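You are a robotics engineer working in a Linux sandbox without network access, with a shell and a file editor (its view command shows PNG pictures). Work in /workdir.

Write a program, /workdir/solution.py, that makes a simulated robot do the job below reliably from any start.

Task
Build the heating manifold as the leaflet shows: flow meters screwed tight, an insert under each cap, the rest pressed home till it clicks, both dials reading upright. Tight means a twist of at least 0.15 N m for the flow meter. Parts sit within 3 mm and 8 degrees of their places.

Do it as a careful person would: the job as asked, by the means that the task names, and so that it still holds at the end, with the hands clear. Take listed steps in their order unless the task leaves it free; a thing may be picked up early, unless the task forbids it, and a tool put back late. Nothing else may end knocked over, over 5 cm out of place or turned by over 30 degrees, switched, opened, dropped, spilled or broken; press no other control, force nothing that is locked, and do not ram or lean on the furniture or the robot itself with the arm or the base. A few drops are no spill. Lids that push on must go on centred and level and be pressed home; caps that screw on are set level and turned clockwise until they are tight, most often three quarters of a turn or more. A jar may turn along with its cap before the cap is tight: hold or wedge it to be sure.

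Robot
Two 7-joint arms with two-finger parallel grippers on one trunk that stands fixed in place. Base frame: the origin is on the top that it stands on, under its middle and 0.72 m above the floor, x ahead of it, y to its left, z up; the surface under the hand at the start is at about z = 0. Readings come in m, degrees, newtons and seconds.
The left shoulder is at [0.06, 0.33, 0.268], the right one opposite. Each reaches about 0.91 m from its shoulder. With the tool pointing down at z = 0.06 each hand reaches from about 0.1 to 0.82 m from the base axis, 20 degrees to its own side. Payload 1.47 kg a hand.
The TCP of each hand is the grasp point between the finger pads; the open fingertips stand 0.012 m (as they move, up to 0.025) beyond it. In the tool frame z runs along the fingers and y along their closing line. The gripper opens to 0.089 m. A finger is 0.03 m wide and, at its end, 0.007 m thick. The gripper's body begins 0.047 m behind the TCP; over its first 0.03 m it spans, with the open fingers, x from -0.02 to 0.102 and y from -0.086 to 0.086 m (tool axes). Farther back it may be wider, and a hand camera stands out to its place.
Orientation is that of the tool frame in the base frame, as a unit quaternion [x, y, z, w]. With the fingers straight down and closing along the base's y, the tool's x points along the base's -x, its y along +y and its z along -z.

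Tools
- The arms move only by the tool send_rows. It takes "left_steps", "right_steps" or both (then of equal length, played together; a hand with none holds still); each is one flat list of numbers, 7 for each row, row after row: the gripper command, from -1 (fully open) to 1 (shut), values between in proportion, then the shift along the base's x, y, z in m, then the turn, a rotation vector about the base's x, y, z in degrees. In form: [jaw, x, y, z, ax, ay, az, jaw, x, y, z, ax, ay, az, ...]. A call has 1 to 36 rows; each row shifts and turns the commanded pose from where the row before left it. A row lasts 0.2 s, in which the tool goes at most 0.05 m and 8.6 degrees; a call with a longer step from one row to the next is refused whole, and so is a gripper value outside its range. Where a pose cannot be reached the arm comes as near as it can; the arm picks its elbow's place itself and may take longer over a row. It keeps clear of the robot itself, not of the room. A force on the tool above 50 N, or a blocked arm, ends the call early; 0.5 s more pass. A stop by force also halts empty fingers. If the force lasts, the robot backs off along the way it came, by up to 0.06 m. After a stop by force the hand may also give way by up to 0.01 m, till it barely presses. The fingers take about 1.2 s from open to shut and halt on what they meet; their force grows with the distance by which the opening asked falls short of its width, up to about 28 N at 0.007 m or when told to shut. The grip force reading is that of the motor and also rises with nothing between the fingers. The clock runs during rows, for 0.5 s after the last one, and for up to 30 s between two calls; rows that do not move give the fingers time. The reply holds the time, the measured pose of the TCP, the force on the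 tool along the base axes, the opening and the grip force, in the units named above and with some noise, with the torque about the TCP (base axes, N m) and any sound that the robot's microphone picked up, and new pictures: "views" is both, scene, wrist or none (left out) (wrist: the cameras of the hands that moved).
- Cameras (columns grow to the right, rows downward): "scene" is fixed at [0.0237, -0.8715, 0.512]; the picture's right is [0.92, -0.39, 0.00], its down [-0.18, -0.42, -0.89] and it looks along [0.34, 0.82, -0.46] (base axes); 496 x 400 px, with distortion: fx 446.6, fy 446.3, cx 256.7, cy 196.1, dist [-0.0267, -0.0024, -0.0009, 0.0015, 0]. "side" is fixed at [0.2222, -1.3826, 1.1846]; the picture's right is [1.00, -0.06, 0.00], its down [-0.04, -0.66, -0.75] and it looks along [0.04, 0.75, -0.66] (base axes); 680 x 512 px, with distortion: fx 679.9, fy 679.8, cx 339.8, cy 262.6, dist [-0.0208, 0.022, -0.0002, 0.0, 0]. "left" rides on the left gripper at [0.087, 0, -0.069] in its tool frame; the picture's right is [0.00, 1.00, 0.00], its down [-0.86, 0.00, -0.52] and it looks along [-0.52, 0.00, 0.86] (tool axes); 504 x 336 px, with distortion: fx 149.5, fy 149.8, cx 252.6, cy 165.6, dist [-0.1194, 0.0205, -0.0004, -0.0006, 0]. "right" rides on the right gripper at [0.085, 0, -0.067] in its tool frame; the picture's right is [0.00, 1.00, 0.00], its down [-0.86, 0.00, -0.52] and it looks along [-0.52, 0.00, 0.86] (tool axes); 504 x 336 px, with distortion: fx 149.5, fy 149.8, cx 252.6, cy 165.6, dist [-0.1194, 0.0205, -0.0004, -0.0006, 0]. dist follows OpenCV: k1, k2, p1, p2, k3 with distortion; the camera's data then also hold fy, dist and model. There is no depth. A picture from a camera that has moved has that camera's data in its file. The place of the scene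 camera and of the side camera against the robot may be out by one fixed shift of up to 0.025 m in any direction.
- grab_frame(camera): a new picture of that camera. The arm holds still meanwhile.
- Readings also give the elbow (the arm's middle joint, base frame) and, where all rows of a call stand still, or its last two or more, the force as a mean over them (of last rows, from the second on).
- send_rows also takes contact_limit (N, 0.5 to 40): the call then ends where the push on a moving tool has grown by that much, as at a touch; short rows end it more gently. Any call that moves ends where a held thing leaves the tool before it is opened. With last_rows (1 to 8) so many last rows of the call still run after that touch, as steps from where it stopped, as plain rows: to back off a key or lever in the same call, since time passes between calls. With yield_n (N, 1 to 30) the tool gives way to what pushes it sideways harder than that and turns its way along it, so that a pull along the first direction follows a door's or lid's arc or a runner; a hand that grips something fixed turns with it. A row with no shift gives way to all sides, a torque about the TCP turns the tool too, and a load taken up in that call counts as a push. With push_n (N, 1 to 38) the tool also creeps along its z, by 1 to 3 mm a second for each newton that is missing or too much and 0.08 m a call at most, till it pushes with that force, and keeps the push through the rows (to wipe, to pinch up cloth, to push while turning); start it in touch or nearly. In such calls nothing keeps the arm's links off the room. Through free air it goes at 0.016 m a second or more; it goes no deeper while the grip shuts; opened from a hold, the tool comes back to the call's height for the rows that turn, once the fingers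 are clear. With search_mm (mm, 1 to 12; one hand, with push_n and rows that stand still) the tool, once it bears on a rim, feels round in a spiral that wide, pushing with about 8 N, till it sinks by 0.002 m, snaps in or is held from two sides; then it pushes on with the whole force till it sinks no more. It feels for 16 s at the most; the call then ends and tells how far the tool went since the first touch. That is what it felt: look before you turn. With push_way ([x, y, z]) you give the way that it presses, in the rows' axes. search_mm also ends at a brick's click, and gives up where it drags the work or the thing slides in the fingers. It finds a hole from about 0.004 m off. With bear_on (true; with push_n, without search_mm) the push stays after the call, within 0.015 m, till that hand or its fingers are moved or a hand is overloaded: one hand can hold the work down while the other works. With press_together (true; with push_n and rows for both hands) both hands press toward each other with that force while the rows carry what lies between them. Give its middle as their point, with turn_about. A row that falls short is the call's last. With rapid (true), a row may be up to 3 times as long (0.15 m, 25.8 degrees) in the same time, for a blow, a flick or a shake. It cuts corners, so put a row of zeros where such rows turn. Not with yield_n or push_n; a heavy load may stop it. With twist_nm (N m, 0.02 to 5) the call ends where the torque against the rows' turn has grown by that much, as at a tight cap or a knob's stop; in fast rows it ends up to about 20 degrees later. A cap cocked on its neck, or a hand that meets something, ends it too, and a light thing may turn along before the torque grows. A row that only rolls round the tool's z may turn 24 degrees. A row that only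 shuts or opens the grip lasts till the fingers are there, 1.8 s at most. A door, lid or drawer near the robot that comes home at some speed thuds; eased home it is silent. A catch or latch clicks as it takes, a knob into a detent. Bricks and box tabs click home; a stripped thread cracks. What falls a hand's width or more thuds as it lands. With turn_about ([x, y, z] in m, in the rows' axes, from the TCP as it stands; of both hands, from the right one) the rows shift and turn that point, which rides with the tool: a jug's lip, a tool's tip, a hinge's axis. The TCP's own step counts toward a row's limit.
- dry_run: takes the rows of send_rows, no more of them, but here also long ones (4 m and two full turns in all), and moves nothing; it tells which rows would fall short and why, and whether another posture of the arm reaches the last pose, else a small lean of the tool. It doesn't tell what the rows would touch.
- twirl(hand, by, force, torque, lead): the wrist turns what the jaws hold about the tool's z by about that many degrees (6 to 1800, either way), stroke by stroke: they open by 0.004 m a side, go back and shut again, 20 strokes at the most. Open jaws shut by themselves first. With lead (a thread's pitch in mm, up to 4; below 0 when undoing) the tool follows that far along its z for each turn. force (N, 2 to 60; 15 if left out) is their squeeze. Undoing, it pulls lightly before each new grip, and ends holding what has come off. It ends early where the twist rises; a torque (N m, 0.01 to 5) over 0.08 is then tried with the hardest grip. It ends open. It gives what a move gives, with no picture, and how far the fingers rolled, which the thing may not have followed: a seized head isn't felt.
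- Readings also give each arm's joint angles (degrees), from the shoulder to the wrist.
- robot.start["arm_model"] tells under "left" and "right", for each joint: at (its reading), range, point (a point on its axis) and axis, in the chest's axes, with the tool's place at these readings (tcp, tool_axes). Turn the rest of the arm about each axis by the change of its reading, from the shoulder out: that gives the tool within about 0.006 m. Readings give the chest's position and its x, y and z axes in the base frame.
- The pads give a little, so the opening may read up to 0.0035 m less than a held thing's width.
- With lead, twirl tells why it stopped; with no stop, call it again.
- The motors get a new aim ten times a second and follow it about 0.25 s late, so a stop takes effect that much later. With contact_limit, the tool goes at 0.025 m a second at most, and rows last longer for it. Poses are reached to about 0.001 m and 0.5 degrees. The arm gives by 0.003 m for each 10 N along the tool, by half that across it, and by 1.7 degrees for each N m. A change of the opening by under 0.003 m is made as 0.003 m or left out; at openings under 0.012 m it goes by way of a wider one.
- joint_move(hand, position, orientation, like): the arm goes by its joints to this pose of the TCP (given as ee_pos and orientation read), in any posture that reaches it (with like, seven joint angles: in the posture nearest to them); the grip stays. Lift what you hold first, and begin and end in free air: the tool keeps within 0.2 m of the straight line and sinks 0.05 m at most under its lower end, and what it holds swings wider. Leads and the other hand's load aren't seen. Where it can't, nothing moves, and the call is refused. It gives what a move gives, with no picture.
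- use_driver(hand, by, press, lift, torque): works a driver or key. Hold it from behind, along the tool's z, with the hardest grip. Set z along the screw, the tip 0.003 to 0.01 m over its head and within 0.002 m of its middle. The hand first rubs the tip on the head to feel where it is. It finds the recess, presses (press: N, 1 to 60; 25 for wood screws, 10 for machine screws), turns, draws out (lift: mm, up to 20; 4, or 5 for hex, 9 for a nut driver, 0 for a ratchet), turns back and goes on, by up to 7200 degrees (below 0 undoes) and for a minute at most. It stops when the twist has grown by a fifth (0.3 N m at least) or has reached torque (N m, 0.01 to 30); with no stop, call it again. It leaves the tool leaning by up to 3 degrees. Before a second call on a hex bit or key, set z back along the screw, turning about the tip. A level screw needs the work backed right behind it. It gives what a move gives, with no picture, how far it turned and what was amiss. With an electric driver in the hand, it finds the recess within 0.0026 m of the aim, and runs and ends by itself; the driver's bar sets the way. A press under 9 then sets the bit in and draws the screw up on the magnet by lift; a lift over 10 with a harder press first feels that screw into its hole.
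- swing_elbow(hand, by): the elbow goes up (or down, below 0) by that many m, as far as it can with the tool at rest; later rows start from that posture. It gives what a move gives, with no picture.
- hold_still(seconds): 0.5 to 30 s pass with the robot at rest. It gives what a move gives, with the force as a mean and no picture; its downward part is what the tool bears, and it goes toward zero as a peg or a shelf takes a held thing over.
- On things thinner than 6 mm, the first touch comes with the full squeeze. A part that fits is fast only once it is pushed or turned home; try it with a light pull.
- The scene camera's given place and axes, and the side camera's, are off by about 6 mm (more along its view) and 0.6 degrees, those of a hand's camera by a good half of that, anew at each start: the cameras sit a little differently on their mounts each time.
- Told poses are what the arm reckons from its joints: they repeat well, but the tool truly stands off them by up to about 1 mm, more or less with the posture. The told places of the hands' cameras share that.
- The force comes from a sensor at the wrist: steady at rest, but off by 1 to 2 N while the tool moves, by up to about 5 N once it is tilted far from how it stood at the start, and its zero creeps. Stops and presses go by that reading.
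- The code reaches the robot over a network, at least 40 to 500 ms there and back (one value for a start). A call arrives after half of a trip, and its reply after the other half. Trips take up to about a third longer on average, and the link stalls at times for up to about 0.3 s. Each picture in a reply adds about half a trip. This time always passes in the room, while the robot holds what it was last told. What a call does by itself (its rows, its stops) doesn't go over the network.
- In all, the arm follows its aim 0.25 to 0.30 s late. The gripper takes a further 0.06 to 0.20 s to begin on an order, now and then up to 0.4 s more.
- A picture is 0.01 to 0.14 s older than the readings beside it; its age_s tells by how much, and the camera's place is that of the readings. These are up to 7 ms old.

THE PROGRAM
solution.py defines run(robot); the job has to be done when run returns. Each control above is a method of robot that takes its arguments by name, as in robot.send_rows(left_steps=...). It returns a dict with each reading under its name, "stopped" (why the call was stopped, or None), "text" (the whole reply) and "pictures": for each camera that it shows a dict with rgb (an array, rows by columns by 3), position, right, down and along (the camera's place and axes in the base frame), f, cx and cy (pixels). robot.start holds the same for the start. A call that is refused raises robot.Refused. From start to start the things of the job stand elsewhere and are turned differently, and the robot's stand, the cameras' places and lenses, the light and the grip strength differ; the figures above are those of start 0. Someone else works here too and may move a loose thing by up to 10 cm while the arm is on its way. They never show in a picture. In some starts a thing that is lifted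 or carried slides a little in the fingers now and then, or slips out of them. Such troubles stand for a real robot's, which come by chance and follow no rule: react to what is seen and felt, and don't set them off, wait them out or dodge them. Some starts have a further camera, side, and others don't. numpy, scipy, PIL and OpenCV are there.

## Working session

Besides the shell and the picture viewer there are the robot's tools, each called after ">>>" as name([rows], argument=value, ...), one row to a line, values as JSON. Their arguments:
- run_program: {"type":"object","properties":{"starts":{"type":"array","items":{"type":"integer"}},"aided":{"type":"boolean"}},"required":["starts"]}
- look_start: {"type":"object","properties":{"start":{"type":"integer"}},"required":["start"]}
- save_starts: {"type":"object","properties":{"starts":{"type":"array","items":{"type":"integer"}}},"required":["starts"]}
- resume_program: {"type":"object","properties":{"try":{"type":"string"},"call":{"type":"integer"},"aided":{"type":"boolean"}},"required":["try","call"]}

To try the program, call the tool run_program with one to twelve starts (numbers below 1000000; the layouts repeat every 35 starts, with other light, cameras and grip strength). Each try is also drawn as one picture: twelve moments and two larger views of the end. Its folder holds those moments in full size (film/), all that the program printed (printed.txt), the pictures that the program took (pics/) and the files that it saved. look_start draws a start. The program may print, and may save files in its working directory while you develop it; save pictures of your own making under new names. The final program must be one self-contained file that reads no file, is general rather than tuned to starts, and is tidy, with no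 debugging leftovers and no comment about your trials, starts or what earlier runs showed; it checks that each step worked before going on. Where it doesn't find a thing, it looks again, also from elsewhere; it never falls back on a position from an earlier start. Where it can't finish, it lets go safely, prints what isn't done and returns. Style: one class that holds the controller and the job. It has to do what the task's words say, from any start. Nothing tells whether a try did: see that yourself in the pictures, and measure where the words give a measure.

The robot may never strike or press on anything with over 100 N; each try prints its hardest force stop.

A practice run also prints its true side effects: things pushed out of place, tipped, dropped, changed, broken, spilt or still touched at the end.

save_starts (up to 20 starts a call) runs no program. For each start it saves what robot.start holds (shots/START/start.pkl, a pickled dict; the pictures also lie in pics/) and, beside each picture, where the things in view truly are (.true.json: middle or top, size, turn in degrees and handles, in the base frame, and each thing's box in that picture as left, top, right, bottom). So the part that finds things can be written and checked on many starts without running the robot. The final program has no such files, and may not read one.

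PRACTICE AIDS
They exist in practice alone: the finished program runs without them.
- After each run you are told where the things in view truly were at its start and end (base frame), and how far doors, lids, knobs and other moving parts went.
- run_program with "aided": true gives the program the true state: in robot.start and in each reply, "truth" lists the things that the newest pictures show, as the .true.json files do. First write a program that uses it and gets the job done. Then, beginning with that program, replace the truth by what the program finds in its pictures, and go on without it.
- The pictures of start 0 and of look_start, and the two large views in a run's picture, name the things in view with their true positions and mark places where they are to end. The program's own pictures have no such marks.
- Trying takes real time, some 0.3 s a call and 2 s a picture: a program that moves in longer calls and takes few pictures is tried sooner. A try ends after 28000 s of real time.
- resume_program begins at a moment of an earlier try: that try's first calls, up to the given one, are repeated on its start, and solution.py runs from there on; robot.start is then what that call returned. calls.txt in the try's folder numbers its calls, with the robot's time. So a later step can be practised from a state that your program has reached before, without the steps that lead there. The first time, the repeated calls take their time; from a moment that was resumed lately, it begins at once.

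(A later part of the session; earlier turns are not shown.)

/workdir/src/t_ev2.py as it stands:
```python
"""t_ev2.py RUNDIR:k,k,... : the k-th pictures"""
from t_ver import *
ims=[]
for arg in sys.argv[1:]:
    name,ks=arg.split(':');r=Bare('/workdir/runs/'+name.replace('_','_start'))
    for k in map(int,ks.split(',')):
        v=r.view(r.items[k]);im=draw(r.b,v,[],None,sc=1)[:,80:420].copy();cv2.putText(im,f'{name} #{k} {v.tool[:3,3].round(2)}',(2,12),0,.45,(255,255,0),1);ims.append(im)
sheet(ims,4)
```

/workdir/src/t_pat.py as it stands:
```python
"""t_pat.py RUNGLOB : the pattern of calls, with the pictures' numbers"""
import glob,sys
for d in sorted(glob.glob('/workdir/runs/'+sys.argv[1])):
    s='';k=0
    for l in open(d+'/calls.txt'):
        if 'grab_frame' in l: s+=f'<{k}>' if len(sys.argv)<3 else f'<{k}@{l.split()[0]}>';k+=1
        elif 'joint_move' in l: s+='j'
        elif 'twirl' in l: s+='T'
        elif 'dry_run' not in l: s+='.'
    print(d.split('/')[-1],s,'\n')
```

>>> run_program(starts=[146,147,148,149,150,151,152,153,154,155,156,157])

```text
start 146: the program ran to its end; ended at 1149 s after 392 calls; force stops 0; side effects: none; picture: runs/045_start146/film.png
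truly, at the start (base frame, m): valve insert middle [0.316, 0.335, 0.024], turned -56.0 degrees; valve insert middle [0.347, 0.289, 0.024], turned -56.0 degrees; valve insert middle [0.377, 0.243, 0.024], turned -56.0 degrees; valve insert middle [0.408, 0.198, 0.024], turned -56.0 degrees; flow meter middle [0.367, 0.368, 0.044], turned -56.0 degrees; blue valve cap middle [0.161, -0.364, 0.015], turned -65.0 degrees; flow meter middle [0.397, 0.322, 0.044], turned -56.0 degrees; blue valve cap middle [0.155, -0.223, 0.015], turned -98.0 degrees; flow meter middle [0.427, 0.276, 0.044], turned -56.0 degrees; blue valve cap middle [0.226, -0.354, 0.015], turned -121.0 degrees; flow meter middle [0.458, 0.231, 0.044], turned -56.0 degrees; blue valve cap middle [0.216, -0.268, 0.015], turned -87.0 degrees; air vent middle [0.384, -0.47, 0.043], turned -107.0 degrees; red thermometer middle [0.324, -0.452, 0.023], turned -107.0 degrees; red handle middle [0.459, -0.282, 0.01], turned -75.0 degrees; air vent middle [0.363, -0.539, 0.043], turned -107.0 degrees
truly, at the end (base frame, m): valve insert middle [0.258, -0.01, 0.083], turned -102.0 degrees; valve insert middle [0.258, -0.065, 0.083], turned -116.0 degrees; valve insert middle [0.258, -0.12, 0.083], turned -132.0 degrees; valve insert middle [0.258, -0.175, 0.083], turned -115.0 degrees; flow meter middle [0.388, -0.01, 0.097], turned -102.0 degrees; blue valve cap middle [0.258, -0.01, 0.09], turned 10.0 degrees; flow meter middle [0.388, -0.065, 0.097], turned -86.0 degrees; blue valve cap middle [0.258, -0.065, 0.09], turned -111.0 degrees; flow meter middle [0.388, -0.12, 0.097], turned -113.0 degrees; blue valve cap middle [0.258, -0.175, 0.09], turned -120.0 degrees; flow meter middle [0.388, -0.175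, 0.097], turned -85.0 degrees; blue valve cap middle [0.258, -0.12, 0.09], turned -27.0 degrees; air vent middle [0.388, -0.238, 0.094], turned -77.0 degrees; red thermometer middle [0.388, 0.052, 0.082], turned -90.0 degrees; red handle middle [0.388, 0.115, 0.081], turned -90.0 degrees; air vent middle [0.258, -0.238, 0.094], turned -31.0 degrees

start 147: the program ran to its end; ended at 1202 s after 459 calls; force stops 0; side effects: none; picture: runs/045_start147/film.png
truly, at the start (base frame, m): valve insert middle [0.231, 0.356, 0.024], turned -61.0 degrees; valve insert middle [0.258, 0.308, 0.024], turned -61.0 degrees; valve insert middle [0.284, 0.26, 0.024], turned -61.0 degrees; valve insert middle [0.311, 0.212, 0.024], turned -61.0 degrees; flow meter middle [0.284, 0.385, 0.044], turned -61.0 degrees; blue valve cap middle [0.167, -0.353, 0.015], turned -92.0 degrees; flow meter middle [0.31, 0.337, 0.044], turned -61.0 degrees; blue valve cap middle [0.172, -0.277, 0.015], turned -50.0 degrees; flow meter middle [0.337, 0.289, 0.044], turned -61.0 degrees; blue valve cap middle [0.244, -0.258, 0.015], turned -94.0 degrees; flow meter middle [0.363, 0.241, 0.044], turned -61.0 degrees; blue valve cap middle [0.3, -0.293, 0.015], turned -98.0 degrees; air vent middle [0.335, -0.45, 0.043], turned -101.0 degrees; red thermometer middle [0.274, -0.439, 0.023], turned -101.0 degrees; red handle middle [0.371, -0.242, 0.01], turned -83.0 degrees; air vent middle [0.321, -0.521, 0.043], turned -101.0 degrees
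truly, at the end (base frame, m): valve insert middle [0.258, 0.04, 0.083], turned -118.0 degrees; valve insert middle [0.258, -0.015, 0.083], turned -106.0 degrees; valve insert middle [0.258, -0.07, 0.083], turned -4.0 degrees; valve insert middle [0.258, -0.125, 0.083], turned -106.0 degrees; flow meter middle [0.388, 0.04, 0.097], turned -134.0 degrees; blue valve cap middle [0.258, -0.015, 0.09], turned -153.0 degrees; flow meter middle [0.388, -0.015, 0.097], turned -91.0 degrees; blue valve cap middle [0.258, 0.04, 0.09], turned -109.0 degrees; flow meter middle [0.388, -0.07, 0.097], turned -91.0 degrees; blue valve cap middle [0.258, -0.125, 0.09], turned -78.0 degrees; flow meter middle [0.388, -0.125, 0.097], turned -115.0 degrees; blue valve cap middle [0.258, -0.07, 0.09], turned -98.0 degrees; air vent middle [0.388, -0.188, 0.094], turned -56.0 degrees; red thermometer middle [0.388, 0.102, 0.082], turned -91.0 degrees; red handle middle [0.388, 0.165, 0.081], turned -90.0 degrees; air vent middle [0.258, -0.188, 0.094], turned -25.0 degrees

start 148: the program ran to its end; ended at 996 s after 378 calls; force stops 0; side effects: none; picture: runs/045_start148/film.png
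truly, at the start (base frame, m): valve insert middle [0.2, 0.657, 0.024], turned -111.0 degrees; valve insert middle [0.18, 0.606, 0.024], turned -111.0 degrees; valve insert middle [0.16, 0.554, 0.024], turned -111.0 degrees; valve insert middle [0.139, 0.503, 0.024], turned -111.0 degrees; flow meter middle [0.256, 0.635, 0.044], turned -111.0 degrees; blue valve cap middle [0.23, -0.076, 0.015], turned -118.0 degrees; flow meter middle [0.236, 0.584, 0.044], turned -111.0 degrees; blue valve cap middle [0.243, -0.016, 0.015], turned -76.0 degrees; flow meter middle [0.215, 0.532, 0.044], turned -111.0 degrees; blue valve cap middle [0.318, -0.076, 0.015], turned -84.0 degrees; flow meter middle [0.195, 0.481, 0.044], turned -111.0 degrees; blue valve cap middle [0.309, -0.001, 0.015], turned -70.0 degrees; air vent middle [0.325, -0.148, 0.043], turned -79.0 degrees; red thermometer middle [0.265, -0.16, 0.023], turned -79.0 degrees; red handle middle [0.375, -0.01, 0.01], turned -90.0 degrees; air vent middle [0.339, -0.219, 0.043], turned -79.0 degrees
truly, at the end (base frame, m): valve insert middle [0.258, 0.125, 0.083], turned 129.0 degrees; valve insert middle [0.258, 0.18, 0.083], turned 159.0 degrees; valve insert middle [0.258, 0.235, 0.083], turned 159.0 degrees; valve insert middle [0.258, 0.29, 0.083], turned -172.0 degrees; flow meter middle [0.388, 0.125, 0.097], turned 177.0 degrees; blue valve cap middle [0.258, 0.235, 0.09], turned -88.0 degrees; flow meter middle [0.388, 0.18, 0.097], turned 161.0 degrees; blue valve cap middle [0.258, 0.18, 0.09], turned -70.0 degrees; flow meter middle [0.388, 0.235, 0.097], turned -171.0 degrees; blue valve cap middle [0.258, 0.29, 0.09], turned -40.0 degrees; flow meter middle [0.388, 0.29, 0.097], turned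 55.0 degrees; blue valve cap middle [0.258, 0.125, 0.09], turned -69.0 degrees; air vent middle [0.388, 0.062, 0.094], turned -65.0 degrees; red thermometer middle [0.388, 0.352, 0.082], turned -89.0 degrees; red handle middle [0.388, 0.415, 0.081], turned -90.0 degrees; air vent middle [0.258, 0.062, 0.094], turned -33.0 degrees

start 149: the program ran to its end; ended at 1063 s after 398 calls; force stops 0; side effects: none; picture: runs/045_start149/film.png
truly, at the start (base frame, m): valve insert middle [0.209, 0.743, 0.024], turned -127.0 degrees; valve insert middle [0.176, 0.699, 0.024], turned -127.0 degrees; valve insert middle [0.142, 0.655, 0.024], turned -127.0 degrees; valve insert middle [0.109, 0.611, 0.024], turned -127.0 degrees; flow meter middle [0.257, 0.707, 0.044], turned -127.0 degrees; blue valve cap middle [0.147, 0.109, 0.015], turned -109.0 degrees; flow meter middle [0.223, 0.663, 0.044], turned -127.0 degrees; blue valve cap middle [0.213, 0.071, 0.015], turned -87.0 degrees; flow meter middle [0.19, 0.619, 0.044], turned -127.0 degrees; blue valve cap middle [0.277, 0.0, 0.015], turned -114.0 degrees; flow meter middle [0.157, 0.575, 0.044], turned -127.0 degrees; blue valve cap middle [0.425, 0.094, 0.015], turned -110.0 degrees; air vent middle [0.401, -0.071, 0.043], turned -95.0 degrees; red thermometer middle [0.339, -0.066, 0.023], turned -95.0 degrees; red handle middle [0.364, 0.007, 0.01], turned -106.0 degrees; air vent middle [0.394, -0.143, 0.043], turned -95.0 degrees
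truly, at the end (base frame, m): valve insert middle [0.258, 0.225, 0.083], turned 158.0 degrees; valve insert middle [0.258, 0.28, 0.083], turned 143.0 degrees; valve insert middle [0.258, 0.335, 0.083], turned 158.0 degrees; valve insert middle [0.258, 0.39, 0.083], turned 173.0 degrees; flow meter middle [0.388, 0.225, 0.097], turned 161.0 degrees; blue valve cap middle [0.258, 0.335, 0.09], turned -124.0 degrees; flow meter middle [0.388, 0.28, 0.097], turned -169.0 degrees; blue valve cap middle [0.258, 0.28, 0.09], turned -87.0 degrees; flow meter middle [0.388, 0.335, 0.097], turned 161.0 degrees; blue valve cap middle [0.258, 0.39, 0.09], turned 126.0 degrees; flow meter middle [0.388, 0.39, 0.097], turned 177.0 degrees; blue valve cap middle [0.258, 0.225, 0.09], turned -95.0 degrees; air vent middle [0.388, 0.162, 0.094], turned -64.0 degrees; red thermometer middle [0.388, 0.452, 0.082], turned -90.0 degrees; red handle middle [0.388, 0.515, 0.081], turned -90.0 degrees; air vent middle [0.258, 0.162, 0.094], turned -49.0 degrees

start 150: the program ran to its end; ended at 1729 s after 804 calls; force stops 0; side effects: none; picture: runs/045_start150/film.png
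truly, at the start (base frame, m): valve insert middle [0.253, 0.372, 0.024], turned -75.0 degrees; valve insert middle [0.268, 0.319, 0.024], turned -75.0 degrees; valve insert middle [0.282, 0.266, 0.024], turned -75.0 degrees; valve insert middle [0.297, 0.213, 0.024], turned -75.0 degrees; flow meter middle [0.311, 0.388, 0.044], turned -75.0 degrees; blue valve cap middle [0.119, -0.163, 0.015], turned -69.0 degrees; flow meter middle [0.326, 0.335, 0.044], turned -75.0 degrees; blue valve cap middle [0.208, -0.182, 0.015], turned -107.0 degrees; flow meter middle [0.34, 0.282, 0.044], turned -75.0 degrees; blue valve cap middle [0.26, -0.311, 0.015], turned -107.0 degrees; flow meter middle [0.355, 0.229, 0.044], turned -75.0 degrees; blue valve cap middle [0.282, -0.195, 0.015], turned -102.0 degrees; air vent middle [0.254, -0.378, 0.043], turned -75.0 degrees; red thermometer middle [0.194, -0.394, 0.023], turned -75.0 degrees; red handle middle [0.482, -0.236, 0.01], turned -105.0 degrees; air vent middle [0.272, -0.448, 0.043], turned -75.0 degrees
truly, at the end (base frame, m): valve insert middle [0.258, 0.035, 0.083], turned -91.0 degrees; valve insert middle [0.258, -0.02, 0.083], turned -60.0 degrees; valve insert middle [0.258, -0.075, 0.083], turned -121.0 degrees; valve insert middle [0.258, 0.09, 0.083], turned -76.0 degrees; flow meter middle [0.388, 0.035, 0.097], turned -118.0 degrees; blue valve cap middle [0.258, 0.09, 0.09], turned -161.0 degrees; flow meter middle [0.388, -0.02, 0.097], turned -122.0 degrees; blue valve cap middle [0.258, -0.02, 0.09], turned -77.0 degrees; flow meter middle [0.388, -0.075, 0.097], turned 168.0 degrees; blue valve cap middle [0.258, 0.035, 0.09], turned -93.0 degrees; flow meter middle [0.388, 0.09, 0.097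], turned -107.0 degrees; blue valve cap middle [0.258, -0.075, 0.09], turned -72.0 degrees; air vent middle [0.388, -0.138, 0.094], turned -94.0 degrees; red thermometer middle [0.388, 0.152, 0.082], turned -90.0 degrees; red handle middle [0.388, 0.215, 0.081], turned -90.0 degrees; air vent middle [0.258, -0.138, 0.094], turned 0.0 degrees

start 151: the program ran to its end; ended at 951 s after 377 calls; force stops 0; side effects: none; picture: runs/045_start151/film.png
truly, at the start (base frame, m): valve insert middle [0.149, 0.622, 0.024], turned -60.0 degrees; valve insert middle [0.176, 0.574, 0.024], turned -60.0 degrees; valve insert middle [0.204, 0.526, 0.024], turned -60.0 degrees; valve insert middle [0.232, 0.479, 0.024], turned -60.0 degrees; flow meter middle [0.201, 0.652, 0.044], turned -60.0 degrees; blue valve cap middle [0.125, 0.011, 0.015], turned -118.0 degrees; flow meter middle [0.228, 0.604, 0.044], turned -60.0 degrees; blue valve cap middle [0.36, 0.005, 0.015], turned -69.0 degrees; flow meter middle [0.256, 0.557, 0.044], turned -60.0 degrees; blue valve cap middle [0.187, -0.065, 0.015], turned -111.0 degrees; flow meter middle [0.283, 0.509, 0.044], turned -60.0 degrees; blue valve cap middle [0.266, -0.005, 0.015], turned -79.0 degrees; air vent middle [0.408, -0.185, 0.043], turned -104.0 degrees; red thermometer middle [0.348, -0.17, 0.023], turned -104.0 degrees; red handle middle [0.345, -0.083, 0.01], turned -83.0 degrees; air vent middle [0.39, -0.255, 0.043], turned -104.0 degrees
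truly, at the end (base frame, m): valve insert middle [0.258, 0.29, 0.083], turned -135.0 degrees; flow meter middle [0.388, 0.29, 0.097], turned -118.0 degrees; blue valve cap middle [0.258, 0.29, 0.09], turned -103.0 degrees; flow meter middle [0.388, 0.125, 0.097], turned -163.0 degrees; blue valve cap middle [0.258, 0.235, 0.09], turned -54.0 degrees; flow meter middle [0.388, 0.18, 0.097], turned -103.0 degrees; blue valve cap middle [0.258, 0.18, 0.09], turned -96.0 degrees; flow meter middle [0.388, 0.235, 0.097], turned -131.0 degrees; blue valve cap middle [0.258, 0.125, 0.09], turned -62.0 degrees; air vent middle [0.388, 0.062, 0.094], turned -75.0 degrees; red thermometer middle [0.388, 0.352, 0.082], turned -90.0 degrees; red handle middle [0.388, 0.415, 0.081], turned -89.0 degrees; air vent middle [0.258, 0.062, 0.094], turned -59.0 degrees; blue thermometer middle [0.258, 0.352, 0.082], turned -92.0 degrees; blue handle middle [0.258, 0.415, 0.081], turned -90.0 degrees

start 152: the program ran to its end; ended at 1071 s after 380 calls; force stops 0; side effects: none; picture: runs/045_start152/film.png
truly, at the start (base frame, m): valve insert middle [0.22, 0.407, 0.024], turned -60.0 degrees; valve insert middle [0.248, 0.36, 0.024], turned -60.0 degrees; valve insert middle [0.275, 0.312, 0.024], turned -60.0 degrees; valve insert middle [0.302, 0.264, 0.024], turned -60.0 degrees; flow meter middle [0.272, 0.437, 0.044], turned -60.0 degrees; blue valve cap middle [0.105, -0.195, 0.015], turned -57.0 degrees; flow meter middle [0.3, 0.389, 0.044], turned -60.0 degrees; blue valve cap middle [0.121, -0.089, 0.015], turned -82.0 degrees; flow meter middle [0.327, 0.342, 0.044], turned -60.0 degrees; blue valve cap middle [0.217, -0.298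, 0.015], turned -116.0 degrees; flow meter middle [0.354, 0.294, 0.044], turned -60.0 degrees; blue valve cap middle [0.313, -0.198, 0.015], turned -67.0 degrees; air vent middle [0.401, -0.383, 0.043], turned -110.0 degrees; red thermometer middle [0.343, -0.362, 0.023], turned -110.0 degrees; red handle middle [0.366, -0.276, 0.01], turned -99.0 degrees; air vent middle [0.377, -0.45, 0.043], turned -110.0 degrees
truly, at the end (base frame, m): valve insert middle [0.258, 0.09, 0.083], turned -120.0 degrees; valve insert middle [0.258, 0.035, 0.083], turned -119.0 degrees; valve insert middle [0.258, -0.02, 0.083], turned -104.0 degrees; valve insert middle [0.258, -0.075, 0.083], turned -105.0 degrees; flow meter middle [0.388, 0.09, 0.097], turned -135.0 degrees; blue valve cap middle [0.258, 0.09, 0.09], turned -178.0 degrees; flow meter middle [0.388, 0.035, 0.097], turned -118.0 degrees; blue valve cap middle [0.258, -0.075, 0.09], turned -68.0 degrees; flow meter middle [0.388, -0.02, 0.097], turned -93.0 degrees; blue valve cap middle [0.258, 0.035, 0.09], turned -101.0 degrees; flow meter middle [0.388, -0.075, 0.097], turned -118.0 degrees; blue valve cap middle [0.258, -0.02, 0.09], turned -67.0 degrees; air vent middle [0.388, -0.138, 0.094], turned -65.0 degrees; red thermometer middle [0.388, 0.152, 0.082], turned -84.0 degrees; red handle middle [0.388, 0.215, 0.081], turned -90.0 degrees; air vent middle [0.258, -0.138, 0.094], turned -50.0 degrees

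start 153: the program ran to its end; ended at 1132 s after 439 calls; force stops 0; side effects: none; picture: runs/045_start153/film.png
truly, at the start (base frame, m): valve insert middle [0.19, 0.67, 0.024], turned -124.0 degrees; valve insert middle [0.159, 0.624, 0.024], turned -124.0 degrees; valve insert middle [0.129, 0.578, 0.024], turned -124.0 degrees; valve insert middle [0.098, 0.532, 0.024], turned -124.0 degrees; flow meter middle [0.24, 0.636, 0.044], turned -124.0 degrees; blue valve cap middle [0.168, 0.135, 0.015], turned -94.0 degrees; flow meter middle [0.209, 0.59, 0.044], turned -124.0 degrees; blue valve cap middle [0.304, 0.148, 0.015], turned -89.0 degrees; flow meter middle [0.179, 0.545, 0.044], turned -124.0 degrees; blue valve cap middle [0.384, -0.022, 0.015], turned -89.0 degrees; flow meter middle [0.148, 0.499, 0.044], turned -124.0 degrees; blue valve cap middle [0.176, 0.069, 0.015], turned -53.0 degrees; air vent middle [0.297, -0.051, 0.043], turned -74.0 degrees; red thermometer middle [0.237, -0.069, 0.023], turned -74.0 degrees; red handle middle [0.366, 0.093, 0.01], turned -105.0 degrees; air vent middle [0.317, -0.121, 0.043], turned -74.0 degrees
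truly, at the end (base frame, m): valve insert middle [0.258, 0.225, 0.083], turned 162.0 degrees; valve insert middle [0.258, 0.28, 0.083], turned 149.0 degrees; valve insert middle [0.258, 0.335, 0.083], turned -18.0 degrees; valve insert middle [0.257, 0.39, 0.083], turned 177.0 degrees; flow meter middle [0.388, 0.225, 0.097], turned 147.0 degrees; blue valve cap middle [0.258, 0.28, 0.09], turned -94.0 degrees; flow meter middle [0.388, 0.28, 0.097], turned 159.0 degrees; blue valve cap middle [0.258, 0.39, 0.09], turned -151.0 degrees; flow meter middle [0.388, 0.335, 0.097], turned 178.0 degrees; blue valve cap middle [0.258, 0.225, 0.09], turned -59.0 degrees; flow meter middle [0.388, 0.39, 0.097], turned 14.0 degrees; blue valve cap middle [0.258, 0.335, 0.09], turned -53.0 degrees; air vent middle [0.388, 0.162, 0.094], turned -75.0 degrees; red thermometer middle [0.388, 0.452, 0.082], turned -90.0 degrees; red handle middle [0.388, 0.515, 0.081], turned -90.0 degrees; air vent middle [0.258, 0.162, 0.094], turned -43.0 degrees

start 154: the program ran to its end; ended at 1101 s after 383 calls; force stops 0; side effects: none; picture: runs/045_start154/film.png
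truly, at the start (base frame, m): valve insert middle [0.227, 0.737, 0.024], turned -69.0 degrees; valve insert middle [0.247, 0.685, 0.024], turned -69.0 degrees; valve insert middle [0.267, 0.634, 0.024], turned -69.0 degrees; valve insert middle [0.288, 0.583, 0.024], turned -69.0 degrees; flow meter middle [0.283, 0.758, 0.044], turned -69.0 degrees; blue valve cap middle [0.128, 0.091, 0.015], turned -102.0 degrees; flow meter middle [0.303, 0.707, 0.044], turned -69.0 degrees; blue valve cap middle [0.224, 0.124, 0.015], turned -95.0 degrees; flow meter middle [0.323, 0.656, 0.044], turned -69.0 degrees; blue valve cap middle [0.333, 0.008, 0.015], turned -59.0 degrees; flow meter middle [0.343, 0.605, 0.044], turned -69.0 degrees; blue valve cap middle [0.343, 0.115, 0.015], turned -59.0 degrees; air vent middle [0.218, -0.054, 0.043], turned -60.0 degrees; red thermometer middle [0.164, -0.085, 0.023], turned -60.0 degrees; red handle middle [0.494, 0.159, 0.01], turned -112.0 degrees; air vent middle [0.254, -0.116, 0.043], turned -60.0 degrees
truly, at the end (base frame, m): valve insert middle [0.258, 0.39, 0.083], turned -96.0 degrees; valve insert middle [0.258, 0.335, 0.083], turned -112.0 degrees; valve insert middle [0.258, 0.28, 0.083], turned -143.0 degrees; valve insert middle [0.258, 0.225, 0.083], turned -127.0 degrees; flow meter middle [0.388, 0.39, 0.097], turned -112.0 degrees; blue valve cap middle [0.258, 0.335, 0.09], turned -102.0 degrees; flow meter middle [0.388, 0.335, 0.097], turned -112.0 degrees; blue valve cap middle [0.258, 0.28, 0.09], turned -66.0 degrees; flow meter middle [0.388, 0.28, 0.097], turned -123.0 degrees; blue valve cap middle [0.258, 0.39, 0.09], turned -179.0 degrees; flow meter middle [0.388, 0.225, 0.097], turned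 -125.0 degrees; blue valve cap middle [0.258, 0.225, 0.09], turned -44.0 degrees; air vent middle [0.388, 0.162, 0.094], turned -58.0 degrees; red thermometer middle [0.388, 0.452, 0.082], turned -90.0 degrees; red handle middle [0.388, 0.515, 0.081], turned -90.0 degrees; air vent middle [0.258, 0.162, 0.094], turned -43.0 degrees

start 155: the program ran to its end; ended at 1033 s after 397 calls; force stops 0; side effects: none; picture: runs/045_start155/film.png
truly, at the start (base frame, m): valve insert middle [0.169, 0.76, 0.024], turned -90.0 degrees; valve insert middle [0.169, 0.705, 0.024], turned -90.0 degrees; valve insert middle [0.168, 0.65, 0.024], turned -90.0 degrees; valve insert middle [0.168, 0.595, 0.024], turned -90.0 degrees; flow meter middle [0.229, 0.76, 0.044], turned -90.0 degrees; blue valve cap middle [0.179, 0.078, 0.015], turned -93.0 degrees; flow meter middle [0.229, 0.705, 0.044], turned -90.0 degrees; blue valve cap middle [0.113, 0.192, 0.015], turned -100.0 degrees; flow meter middle [0.228, 0.65, 0.044], turned -90.0 degrees; blue valve cap middle [0.41, 0.098, 0.015], turned -82.0 degrees; flow meter middle [0.228, 0.595, 0.044], turned -90.0 degrees; blue valve cap middle [0.321, 0.039, 0.015], turned -64.0 degrees; air vent middle [0.234, -0.09, 0.043], turned -106.0 degrees; red thermometer middle [0.175, -0.073, 0.023], turned -106.0 degrees; red handle middle [0.355, 0.111, 0.01], turned -70.0 degrees; air vent middle [0.215, -0.159, 0.043], turned -106.0 degrees
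truly, at the end (base frame, m): valve insert middle [0.258, 0.39, 0.083], turned -151.0 degrees; valve insert middle [0.258, 0.335, 0.083], turned -151.0 degrees; valve insert middle [0.258, 0.28, 0.083], turned 179.0 degrees; valve insert middle [0.258, 0.225, 0.083], turned 165.0 degrees; flow meter middle [0.388, 0.39, 0.097], turned -150.0 degrees; blue valve cap middle [0.258, 0.335, 0.09], turned -92.0 degrees; flow meter middle [0.388, 0.225, 0.097], turned -162.0 degrees; blue valve cap middle [0.258, 0.39, 0.09], turned -145.0 degrees; flow meter middle [0.388, 0.335, 0.097], turned -164.0 degrees; blue valve cap middle [0.258, 0.28, 0.09], turned -67.0 degrees; flow meter middle [0.388, 0.28, 0.097], turned -178.0 degrees; blue valve cap middle [0.258, 0.225, 0.09], turned -62.0 degrees; air vent middle [0.388, 0.162, 0.094], turned -120.0 degrees; red thermometer middle [0.388, 0.452, 0.082], turned -89.0 degrees; red handle middle [0.388, 0.515, 0.081], turned -90.0 degrees; air vent middle [0.258, 0.162, 0.094], turned -75.0 degrees

start 156: the program ran to its end; ended at 1041 s after 391 calls; force stops 0; side effects: none; picture: runs/045_start156/film.png
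truly, at the start (base frame, m): valve insert middle [0.193, 0.675, 0.024], turned -53.0 degrees; valve insert middle [0.226, 0.631, 0.024], turned -53.0 degrees; valve insert middle [0.259, 0.587, 0.024], turned -53.0 degrees; valve insert middle [0.292, 0.543, 0.024], turned -53.0 degrees; flow meter middle [0.241, 0.711, 0.044], turned -53.0 degrees; blue valve cap middle [0.187, 0.024, 0.015], turned -73.0 degrees; flow meter middle [0.274, 0.667, 0.044], turned -53.0 degrees; blue valve cap middle [0.173, 0.16, 0.015], turned -101.0 degrees; flow meter middle [0.307, 0.623, 0.044], turned -53.0 degrees; blue valve cap middle [0.296, 0.019, 0.015], turned -99.0 degrees; flow meter middle [0.34, 0.579, 0.044], turned -53.0 degrees; blue valve cap middle [0.289, 0.107, 0.015], turned -77.0 degrees; air vent middle [0.292, -0.098, 0.043], turned -118.0 degrees; red thermometer middle [0.237, -0.069, 0.023], turned -118.0 degrees; red handle middle [0.358, 0.018, 0.01], turned -113.0 degrees; air vent middle [0.257, -0.162, 0.043], turned -118.0 degrees
truly, at the end (base frame, m): valve insert middle [0.258, 0.335, 0.083], turned -127.0 degrees; valve insert middle [0.258, 0.28, 0.083], turned -128.0 degrees; valve insert middle [0.258, 0.225, 0.083], turned -114.0 degrees; valve insert middle [0.258, 0.39, 0.083], turned -54.0 degrees; flow meter middle [0.388, 0.39, 0.097], turned -98.0 degrees; blue valve cap middle [0.258, 0.39, 0.09], turned 137.0 degrees; flow meter middle [0.388, 0.335, 0.097], turned -127.0 degrees; blue valve cap middle [0.258, 0.28, 0.09], turned -116.0 degrees; flow meter middle [0.388, 0.225, 0.097], turned -165.0 degrees; blue valve cap middle [0.258, 0.335, 0.09], turned -69.0 degrees; flow meter middle [0.388, 0.28, 0.097], turned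 -111.0 degrees; blue valve cap middle [0.258, 0.225, 0.09], turned -63.0 degrees; air vent middle [0.388, 0.162, 0.094], turned -103.0 degrees; red thermometer middle [0.388, 0.452, 0.082], turned -91.0 degrees; red handle middle [0.388, 0.515, 0.081], turned -90.0 degrees; air vent middle [0.258, 0.162, 0.094], turned -88.0 degrees

start 157: the program ran to its end; ended at 1187 s after 429 calls; force stops 0; side effects: none; picture: runs/045_start157/film.png
truly, at the start (base frame, m): valve insert middle [0.265, 0.524, 0.024], turned -62.0 degrees; valve insert middle [0.291, 0.475, 0.024], turned -62.0 degrees; valve insert middle [0.316, 0.426, 0.024], turned -62.0 degrees; valve insert middle [0.342, 0.377, 0.024], turned -62.0 degrees; flow meter middle [0.318, 0.551, 0.044], turned -62.0 degrees; blue valve cap middle [0.167, -0.197, 0.015], turned -58.0 degrees; flow meter middle [0.344, 0.503, 0.044], turned -62.0 degrees; blue valve cap middle [0.13, -0.119, 0.015], turned -123.0 degrees; flow meter middle [0.369, 0.454, 0.044], turned -62.0 degrees; blue valve cap middle [0.273, -0.183, 0.015], turned -89.0 degrees; flow meter middle [0.395, 0.405, 0.044], turned -62.0 degrees; blue valve cap middle [0.17, -0.022, 0.015], turned -113.0 degrees; air vent middle [0.414, -0.249, 0.043], turned -79.0 degrees; red thermometer middle [0.353, -0.262, 0.023], turned -79.0 degrees; red handle middle [0.454, -0.128, 0.01], turned -116.0 degrees; air vent middle [0.428, -0.32, 0.043], turned -79.0 degrees
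truly, at the end (base frame, m): valve insert middle [0.258, 0.135, 0.083], turned -138.0 degrees; valve insert middle [0.258, 0.19, 0.083], turned -122.0 degrees; valve insert middle [0.258, 0.08, 0.083], turned 116.0 degrees; valve insert middle [0.258, 0.025, 0.083], turned -120.0 degrees; flow meter middle [0.388, 0.19, 0.097], turned -177.0 degrees; blue valve cap middle [0.258, 0.19, 0.09], turned -88.0 degrees; flow meter middle [0.388, 0.135, 0.097], turned -120.0 degrees; blue valve cap middle [0.258, 0.08, 0.09], turned -107.0 degrees; flow meter middle [0.388, 0.08, 0.097], turned -113.0 degrees; blue valve cap middle [0.258, 0.135, 0.09], turned -73.0 degrees; flow meter middle [0.388, 0.025, 0.097], turned -121.0 degrees; blue valve cap middle [0.258, 0.025, 0.09], turned -98.0 degrees; air vent middle [0.258, -0.038, 0.094], turned -34.0 degrees; red thermometer middle [0.388, 0.252, 0.082], turned -90.0 degrees; red handle middle [0.388, 0.315, 0.081], turned -90.0 degrees; air vent middle [0.388, -0.038, 0.094], turned -49.0 degrees
```

```bash
cd /workdir/src; wc -c ../runs/045_*/printed.txt | tail -13; python t_pat.py '045_*'; timeout 500 python t_ver.py '045_*'; cp ../w/o.png ../w/v45.png; md5sum ../solution.py
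```

```text
0 ../runs/045_start146/printed.txt
0 ../runs/045_start147/printed.txt
0 ../runs/045_start148/printed.txt
0 ../runs/045_start149/printed.txt
0 ../runs/045_start150/printed.txt
0 ../runs/045_start151/printed.txt
0 ../runs/045_start152/printed.txt
0 ../runs/045_start153/printed.txt
0 ../runs/045_start154/printed.txt
0 ../runs/045_start155/printed.txt
0 ../runs/045_start156/printed.txt
0 ../runs/045_start157/printed.txt
0 total
045_start146 jj<0>j<1>j<2>j<3>jjj<4>j<5>j<6>j<7>.j<8>..<9>..j<10>.......TT..jj<11>.<12>..j<13>.........T..jj<14>..<15>..jj<16>........TT..j<17>..<18>..jj<19>........TT..jj<20>..<21>..jj<22>........j<23>.j<24>..<25>..jj<26>.........jj<27>.<28>..jj<29>.........j<30>.<31>..j<32>........j<33>.<34>..jj<35>.......jj<36>.<37>..jj<38>.......j<39>.<40>.<41>jjjj.j<42>.<43>..jj<44>........jj<45>.<46>..jj<47>........jj<48>.<49>..j<50>.........j<51>..<52>..j<53>..........j<54>.<55>..jj<56>...........<57>.jj<58>..<59>..jj<60>..........<61>.jj<62>.<63>..jj<64>..........<65>.jj<66>..<67>..jj<68>...........<69>j 

045_start147 ..jj<0>j<1>j<2>j<3>jjj<4>j<5>j<6>j<7>.j<8>.<9>..jj<10>........TT..jj<11>.<12>..jj<13>........T..jj<14>..<15>..jj<16>........TT..j<17>.<18>..jj<19>.......TT.j<20>.j<21>.<22>..j<23>.......j<24>.j<25>.<26>..jj<27>j<28>j<29>jj.jj...jj.....j<30>j<31>j<32>.j...j.....j<33>j<34>j<35>jj<36>jjj<37>.jj<38>.<39>..jj<40>........j<41>..<42>..jjj<43>j<44>j<45>.j<46>.<47>..jj<48>.........j<49>.<50>..jj<51>.........jj<52>..<53>..jj<54>........j<55>.<56>..jj<57>.........j<58>.<59>..jj<60>.........jj<61>..<62>..jj<63>......j.j<64>.<65>..j<66>...........j<67>.<68>..j<69>..........j<70>.<71>..jj<72>..........<73>.jj<74>..<75>..jj<76>.........<77>.jj<78>..<79>..jj<80>.............<81>.jj<82>.<83>..jj<84>..........<85>jj 

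045_start148 jj<0>j<1>j<2>j<3>jjj<4>j<5>j<6>j<7>.j<8>.<9>..jj<10>......TT..jj<11>.<12>..jj<13>.......TT..jj<14>.<15>..jj<16>........T..jjj<17>..<18>..jjjj<19>........TT..jj<20>.<21>..jj<22>.......jj<23>..<24>..j<25>........j<26>..<27>..jj<28>.......jj<29>..<30>..jj<31>........jj<32>.<33>..jj<34>.........j<35>..<36>..jj<37>........j<38>.<39>..jj<40>........j.j<41>.<42>..jj<43>........jj<44>.<45>..j<46>..........j<47>.<48>..j<49>..........j.jj<50>.<51>..jj<52>...........<53>.jj<54>.<55>..jj<56>.......<57>.jj<58>.<59>..jj<60>..........<61>.j<62>..<63>..jj<64>..........<65>j 

045_start149 jj<0>j<1>j<2>j<3>jjj<4>j<5>j<6>j<7>j<8>jj<9>j<10>j<11>j<12>jjj<13>j<14>j<15>j<16>j<17>.j<18>.<19>..jj<20>........TT..jj<21>.<22>..jj<23>.......T..jj<24>.<25>..jj<26>.......TT..jj<27>.<28>..jj<29>.......TT..jj<30>.<31>..jj<32>........j<33>..<34>..jj<35>........j<36>..<37>..jj<38>.........j<39>..<40>..jj<41>........jj<42>..<43>..jj<44>........j<45>.<46>..jj<47>.......j.jj<48>.<49>..jjj<50>..........jj<51>.<52>..jj<53>..........jj<54>.<55>..j<56>..........j<57>.<58>..j<59>..........jj.j<60>.<61>..jj<62>......<63>.jj<64>..<65>..jj<66>.........<67>.jj<68>.<69>..jj<70>.........<71>.j<72>..<73>..jj<74>.........<75>j 

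045_start150 jj<0>j<1>j<2>j<3>jj<4>j<5>j<6>j<7>.j<8>.<9>..jj<10>.........TT..jj<11>.<12>..jj<13>.......TT..j<14>..<15>..jj<16>........TT..jj<17>j.jj<18>jjj<19>jjj<20>j<21>j<22>.<23>..jj<24>......T..jj<25>.<26>..j<27>........j<28>..<29>..jj<30>.......j<31>.<32>..j<33>.......j<34>.<35>..jj<36>.......jj<37>..<38>..jj<39>.........jj<40>.<41>..jj<42>......j.jj<43>..<44>..j<45>........jj<46>.<47>..jj<48>...........j<49>..<50>..jj<51>jj<52>j<53>.j...j.....j<54>j<55>j<56>.j...j....j<57>j<58>j<59>.j<60>.<61>..j<62>...........j<63>..<64>..j<65>.........j.jj<66>..<67>..jj<68>.........<69>j.j<70>.<71>..jj<72>..........<73>.jj<74>..<75>..jj<76>...........<77>j<78>jjj<79>jjj<80>j<81>j<82>j<83>j<84>j<85>j<86>j<87>jj<88>j<89>jj<90>jj<91>jj<92>jjj<93>jjj<94>j<95>j<96>j<97>j<98>j<99>j<100>j<101>jj<102>j<103>jj<104>jj<105>jj<106>jjj<107>jjj<108>j<109>j<110>jj<111>j<112>j<113>j<114>jj<115>jj<116>j<117>jj<118>jj<119>j<120>j<121>j<122>j<123>j<124>j<125>j<126>jj<127>j<128>jj<129>j<130>j<131>.j..j<132>j<133>j<134>j<135>j.j..j<136>j<137>j<138>j<139>j<140>j<141>j.j...jjjjj<142>j<143>j<144>.j...jj....j<145>j<146>j<147>.j...jj....j<148>j<149>j<150>j.jj....j....jjj<151>j<152>j<153>.j...j....j<154>j<155>j<156>j.jj...j....jjj<157>jjj<158>jjj<159>j<160>.j<161>j<162>jjj<163>jjj<164>j<165>j<166>jj<167>j<168>j<169>j<170>jj<171>jj<172>j<173>jj<174>jj<175>jj<176>j<177>j<178>.j...jjjjjj<179>j<180>j<181>.jjj....jj.....jjj<182>j<183>j<184>.j<185>.<186>..jj<187>..........<188>jj 

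045_start151 jj<0>j<1>j<2>j<3>jjj<4>j<5>j<6>j<7>j<8>.j<9>.<10>..jj<11>.......TT..jj<12>.<13>..jj<14>.......T..jj<15>.<16>..jj<17>........TT..jj<18>.<19>..jj<20>........T..jj<21>.<22>..jj<23>........jj<24>.<25>..jj<26>........j<27>.<28>..jj<29>........jj<30>.<31>..jj<32>........jj<33>..<34>..jj<35>.......j<36>.<37>..jj<38>.......j<39>.<40>..jj<41>........j.jj<42>.<43>..jj<44>.........jj<45>.<46>..j<47>...........j<48>.<49>..j<50>.........j.jj<51>..<52>..jj<53>..........<54>.jj<55>..<56>..jj<57>..........<58>.jj<59>.<60>..jj<61>..........<62>.jj<63>..<64>..jj<65>.........<66>j 

045_start152 jj<0>j<1>j<2>j<3>jj<4>j<5>j<6>j<7>.j<8>.<9>..jj<10>.........TT..jj<11>.<12>..jj<13>........T..j<14>..<15>..jj<16>.......TT..j<17>.<18>..jj<19>.........TT..jj<20>.<21>..j<22>........j<23>.<24>..jj<25>.........j<26>.<27>..jj<28>........j<29>.<30>..jj<31>.........jj<32>.<33>..jj<34>........j<35>.<36>..jj<37>........j<38>.<39>..jj<40>........jj<41>.<42>..jj<43>.......jj<44>.j<45>.<46>..j<47>...........j<48>..<49>..j<50>...........jj<51>.<52>..jj<53>.........<54>.jj<55>.<56>..jj<57>..........<58>.jj<59>.<60>..jj<61>............<62>.jj<63>..<64>..jj<65>............<66>jj 

045_start153 jj<0>j<1>j<2>j<3>jjj<4>j<5>j<6>j<7>.j<8>..<9>..jj<10>.......TT..jj<11>.<12>..jj<13>.......TT..jj<14>.<15>..jj<16>.......TT..jjj<17>..<18>..jjjjj<19>.......TT.j<20>j<21>.j<22>..<23>..jj<24>........j<25>.<26>..jj<27>........jj<28>.<29>..j<30>j<31>j<32>.j...jj....j<33>j<34>j<35>.j...jj....j<36>j<37>j<38>.j<39>.<40>..j<41>........j<42>.<43>..jj<44>.........jj<45>..<46>..j<47>.......j.jj<48>.<49>..jj<50>..........jj<51>.<52>..jj<53>.........jj<54>..<55>..jj<56>.........j<57>.<58>..j<59>............j<60>..<61>..j<62>..........jj.jj<63>.<64>..jj<65>.........<66>.jj<67>.<68>..jj<69>.........<70>.jj<71>.<72>..jj<73>.........<74>.jj<75>..<76>..jj<77>..........<78>j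 

045_start154 ..jj<0>j<1>j<2>j<3>jjj<4>j<5>j<6>j<7>.j<8>..<9>..jj<10>........TT..jj<11>..<12>..jj<13>........TT..j<14>..<15>..jj<16>........TT..j<17>..<18>..jj<19>.......TT..jj<20>.<21>..jj<22>........jj<23>..<24>..j<25>........j<26>.<27>..j<28>.........j<29>..<30>..j<31>........jj<32>.<33>..j<34>......j.jj<35>.<36>..jj<37>.........jj<38>.<39>..jj<40>........jj<41>..<42>..jj<43>.......j<44>.<45>..j<46>............j<47>.<48>..j<49>...........jj.jj<50>.<51>..jj<52>.........<53>.jj<54>..<55>..jj<56>.........<57>.jj<58>..<59>..jj<60>..........<61>.jj<62>..<63>..jj<64>..........<65>j 

045_start155 jj<0>j<1>j<2>j<3>jjj<4>j<5>j<6>j<7>j<8>.j<9>.<10>..jj<11>.......TT..jj<12>..<13>..jj<14>........TT..jj<15>.<16>..jj<17>........TT..jj<18>.<19>..jj<20>........TT..jj<21>.<22>..jj<23>.......j<24>..<25>..jj<26>.......j<27>..<28>..j<29>........j<30>..<31>..j<32>........jj<33>.<34>..j<35>......j.j<36>.<37>..jj<38>..........jj<39>.<40>..jj<41>.........jj<42>.<43>..jjj<44>..........jj<45>.<46>..j<47>.....j<48>.<49>..j<50>............j<51>.<52>..j<53>...........j.jj<54>.<55>..jj<56>.........<57>.jj<58>.<59>..jj<60>..........<61>.jj<62>..<63>..jj<64>..........<65>.jj<66>..<67>..jj<68>..........<69>j 

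045_start156 jj<0>j<1>j<2>j<3>jjj<4>j<5>j<6>j<7>j<8>.j<9>.<10>..jj<11>.........TT..jj<12>.<13>..jj<14>........TT..j<15>.<16>..jj<17>.......TT..jj<18>.<19>..jj<20>........T..jj<21>.<22>..jj<23>.........j<24>.<25>..jj<26>........j<27>..<28>..jj<29>........j<30>..<31>..jj<32>........jj<33>.<34>..j<35>.........j.jj<36>..<37>..jj<38>........jj<39>.<40>..jj<41>..........jj<42>.<43>..jj<44>.......j<45>.<46>..j<47>...........j<48>..<49>..j<50>...........jj.jj<51>.<52>..jj<53>...........<54>.jj<55>..<56>..jj<57>.........<58>.jj<59>..<60>..jj<61>...........<62>.jj<63>.<64>..jjj<65>...........<66>j 

045_start157 jj<0>j<1>j<2>j<3>jjj<4>j<5>j<6>j<7>.j<8>.<9>..jj<10>.........TT..jj<11>.<12>..jj<13>.........T..jj<14>.<15>..jj<16>.......TT..jj<17>.<18>..jj<19>........TT..jj<20>.<21>..jj<22>.........jj<23>.<24>..j<25>j<26>j<27>.j...jj.....j<28>j<29>j<30>.j...jj....j<31>j<32>j<33>.j<34>.<35>..jj<36>.........jj<37>.<38>..jj<39>.......j<40>..<41>..j<42>........jj<43>.<44>..jj<45>.......j<46>..<47>..jj<48>.......j<49>.<50>..jj<51>.......j<52>.<53>..jj<54>........jj<55>.j<56>.<57>..jj<58>..........j<59>.<60>..j<61>.........j<62>.<63>..jj<64>.........<65>.jj<66>.<67>..jj<68>..........<69>jj.j<70>.<71>..jj<72>...........<73>.jj<74>..<75>j<76>.<77>..jj<78>...........<79>j 

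146 pictures 70 blue dial, handle (mm, deg) [(0.5, 0.0), (0.6, 0.4)]
147 pictures 86 blue dial, handle (mm, deg) [(0.8, 3.0), (1.0, -0.1)]
148 pictures 66 blue dial, handle (mm, deg) [(1.4, -0.2), (1.0, 0.5)]
149 pictures 76 blue dial, handle (mm, deg) [(0.2, -0.0), (0.5, 0.5)]
150 pictures 189 blue dial, handle (mm, deg) [(1.7, 0.1), (0.6, -0.8)]
151 pictures 67 blue dial, handle (mm, deg) [(1.1, -0.9), (1.1, 0.1)]
152 pictures 67 blue dial, handle (mm, deg) [(3.7, 0.0), (4.1, 0.1)]
153 pictures 79 blue dial, handle (mm, deg) [(2.3, 0.2), (2.2, 0.3)]
154 pictures 66 blue dial, handle (mm, deg) [(0.7, 1.0), (0.1, 0.1)]
155 pictures 70 blue dial, handle (mm, deg) [(1.2, 0.2), (1.2, 0.7)]
156 pictures 67 blue dial, handle (mm, deg) [(3.2, 0.3), (3.7, 0.4)]
157 pictures 80 blue dial, handle (mm, deg) [(5.6, -0.1), (5.6, 0.0)]
217dd7eda4764d9d3e739f00448b2b5d  ../solution.py
```

View /workdir/w/v45.png

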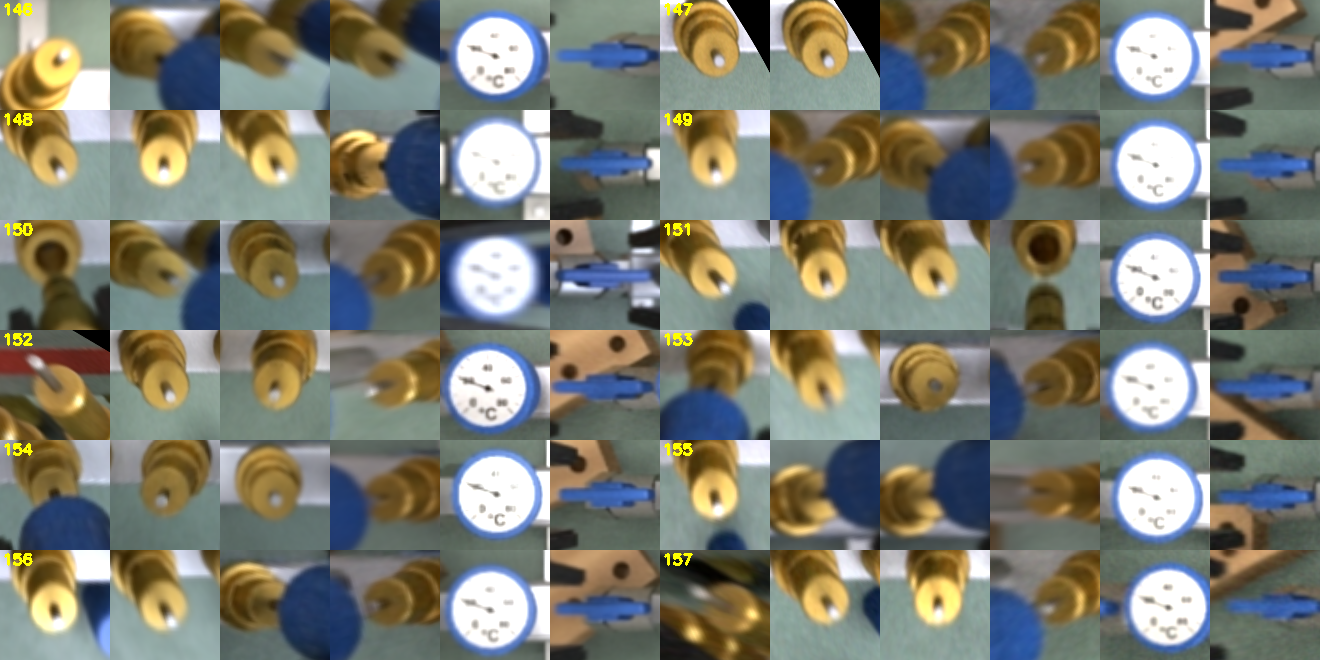

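```bash
cd /workdir/src; python t_ev2.py 045_150:17,18,22,50,51,53,59,77,78,79,80,130,131,132,135,141,144,147,150,153,156,160,161,178,181,184,186,188; cp ../w/o.png ../w/e150.png
```

```text
(no output)
```

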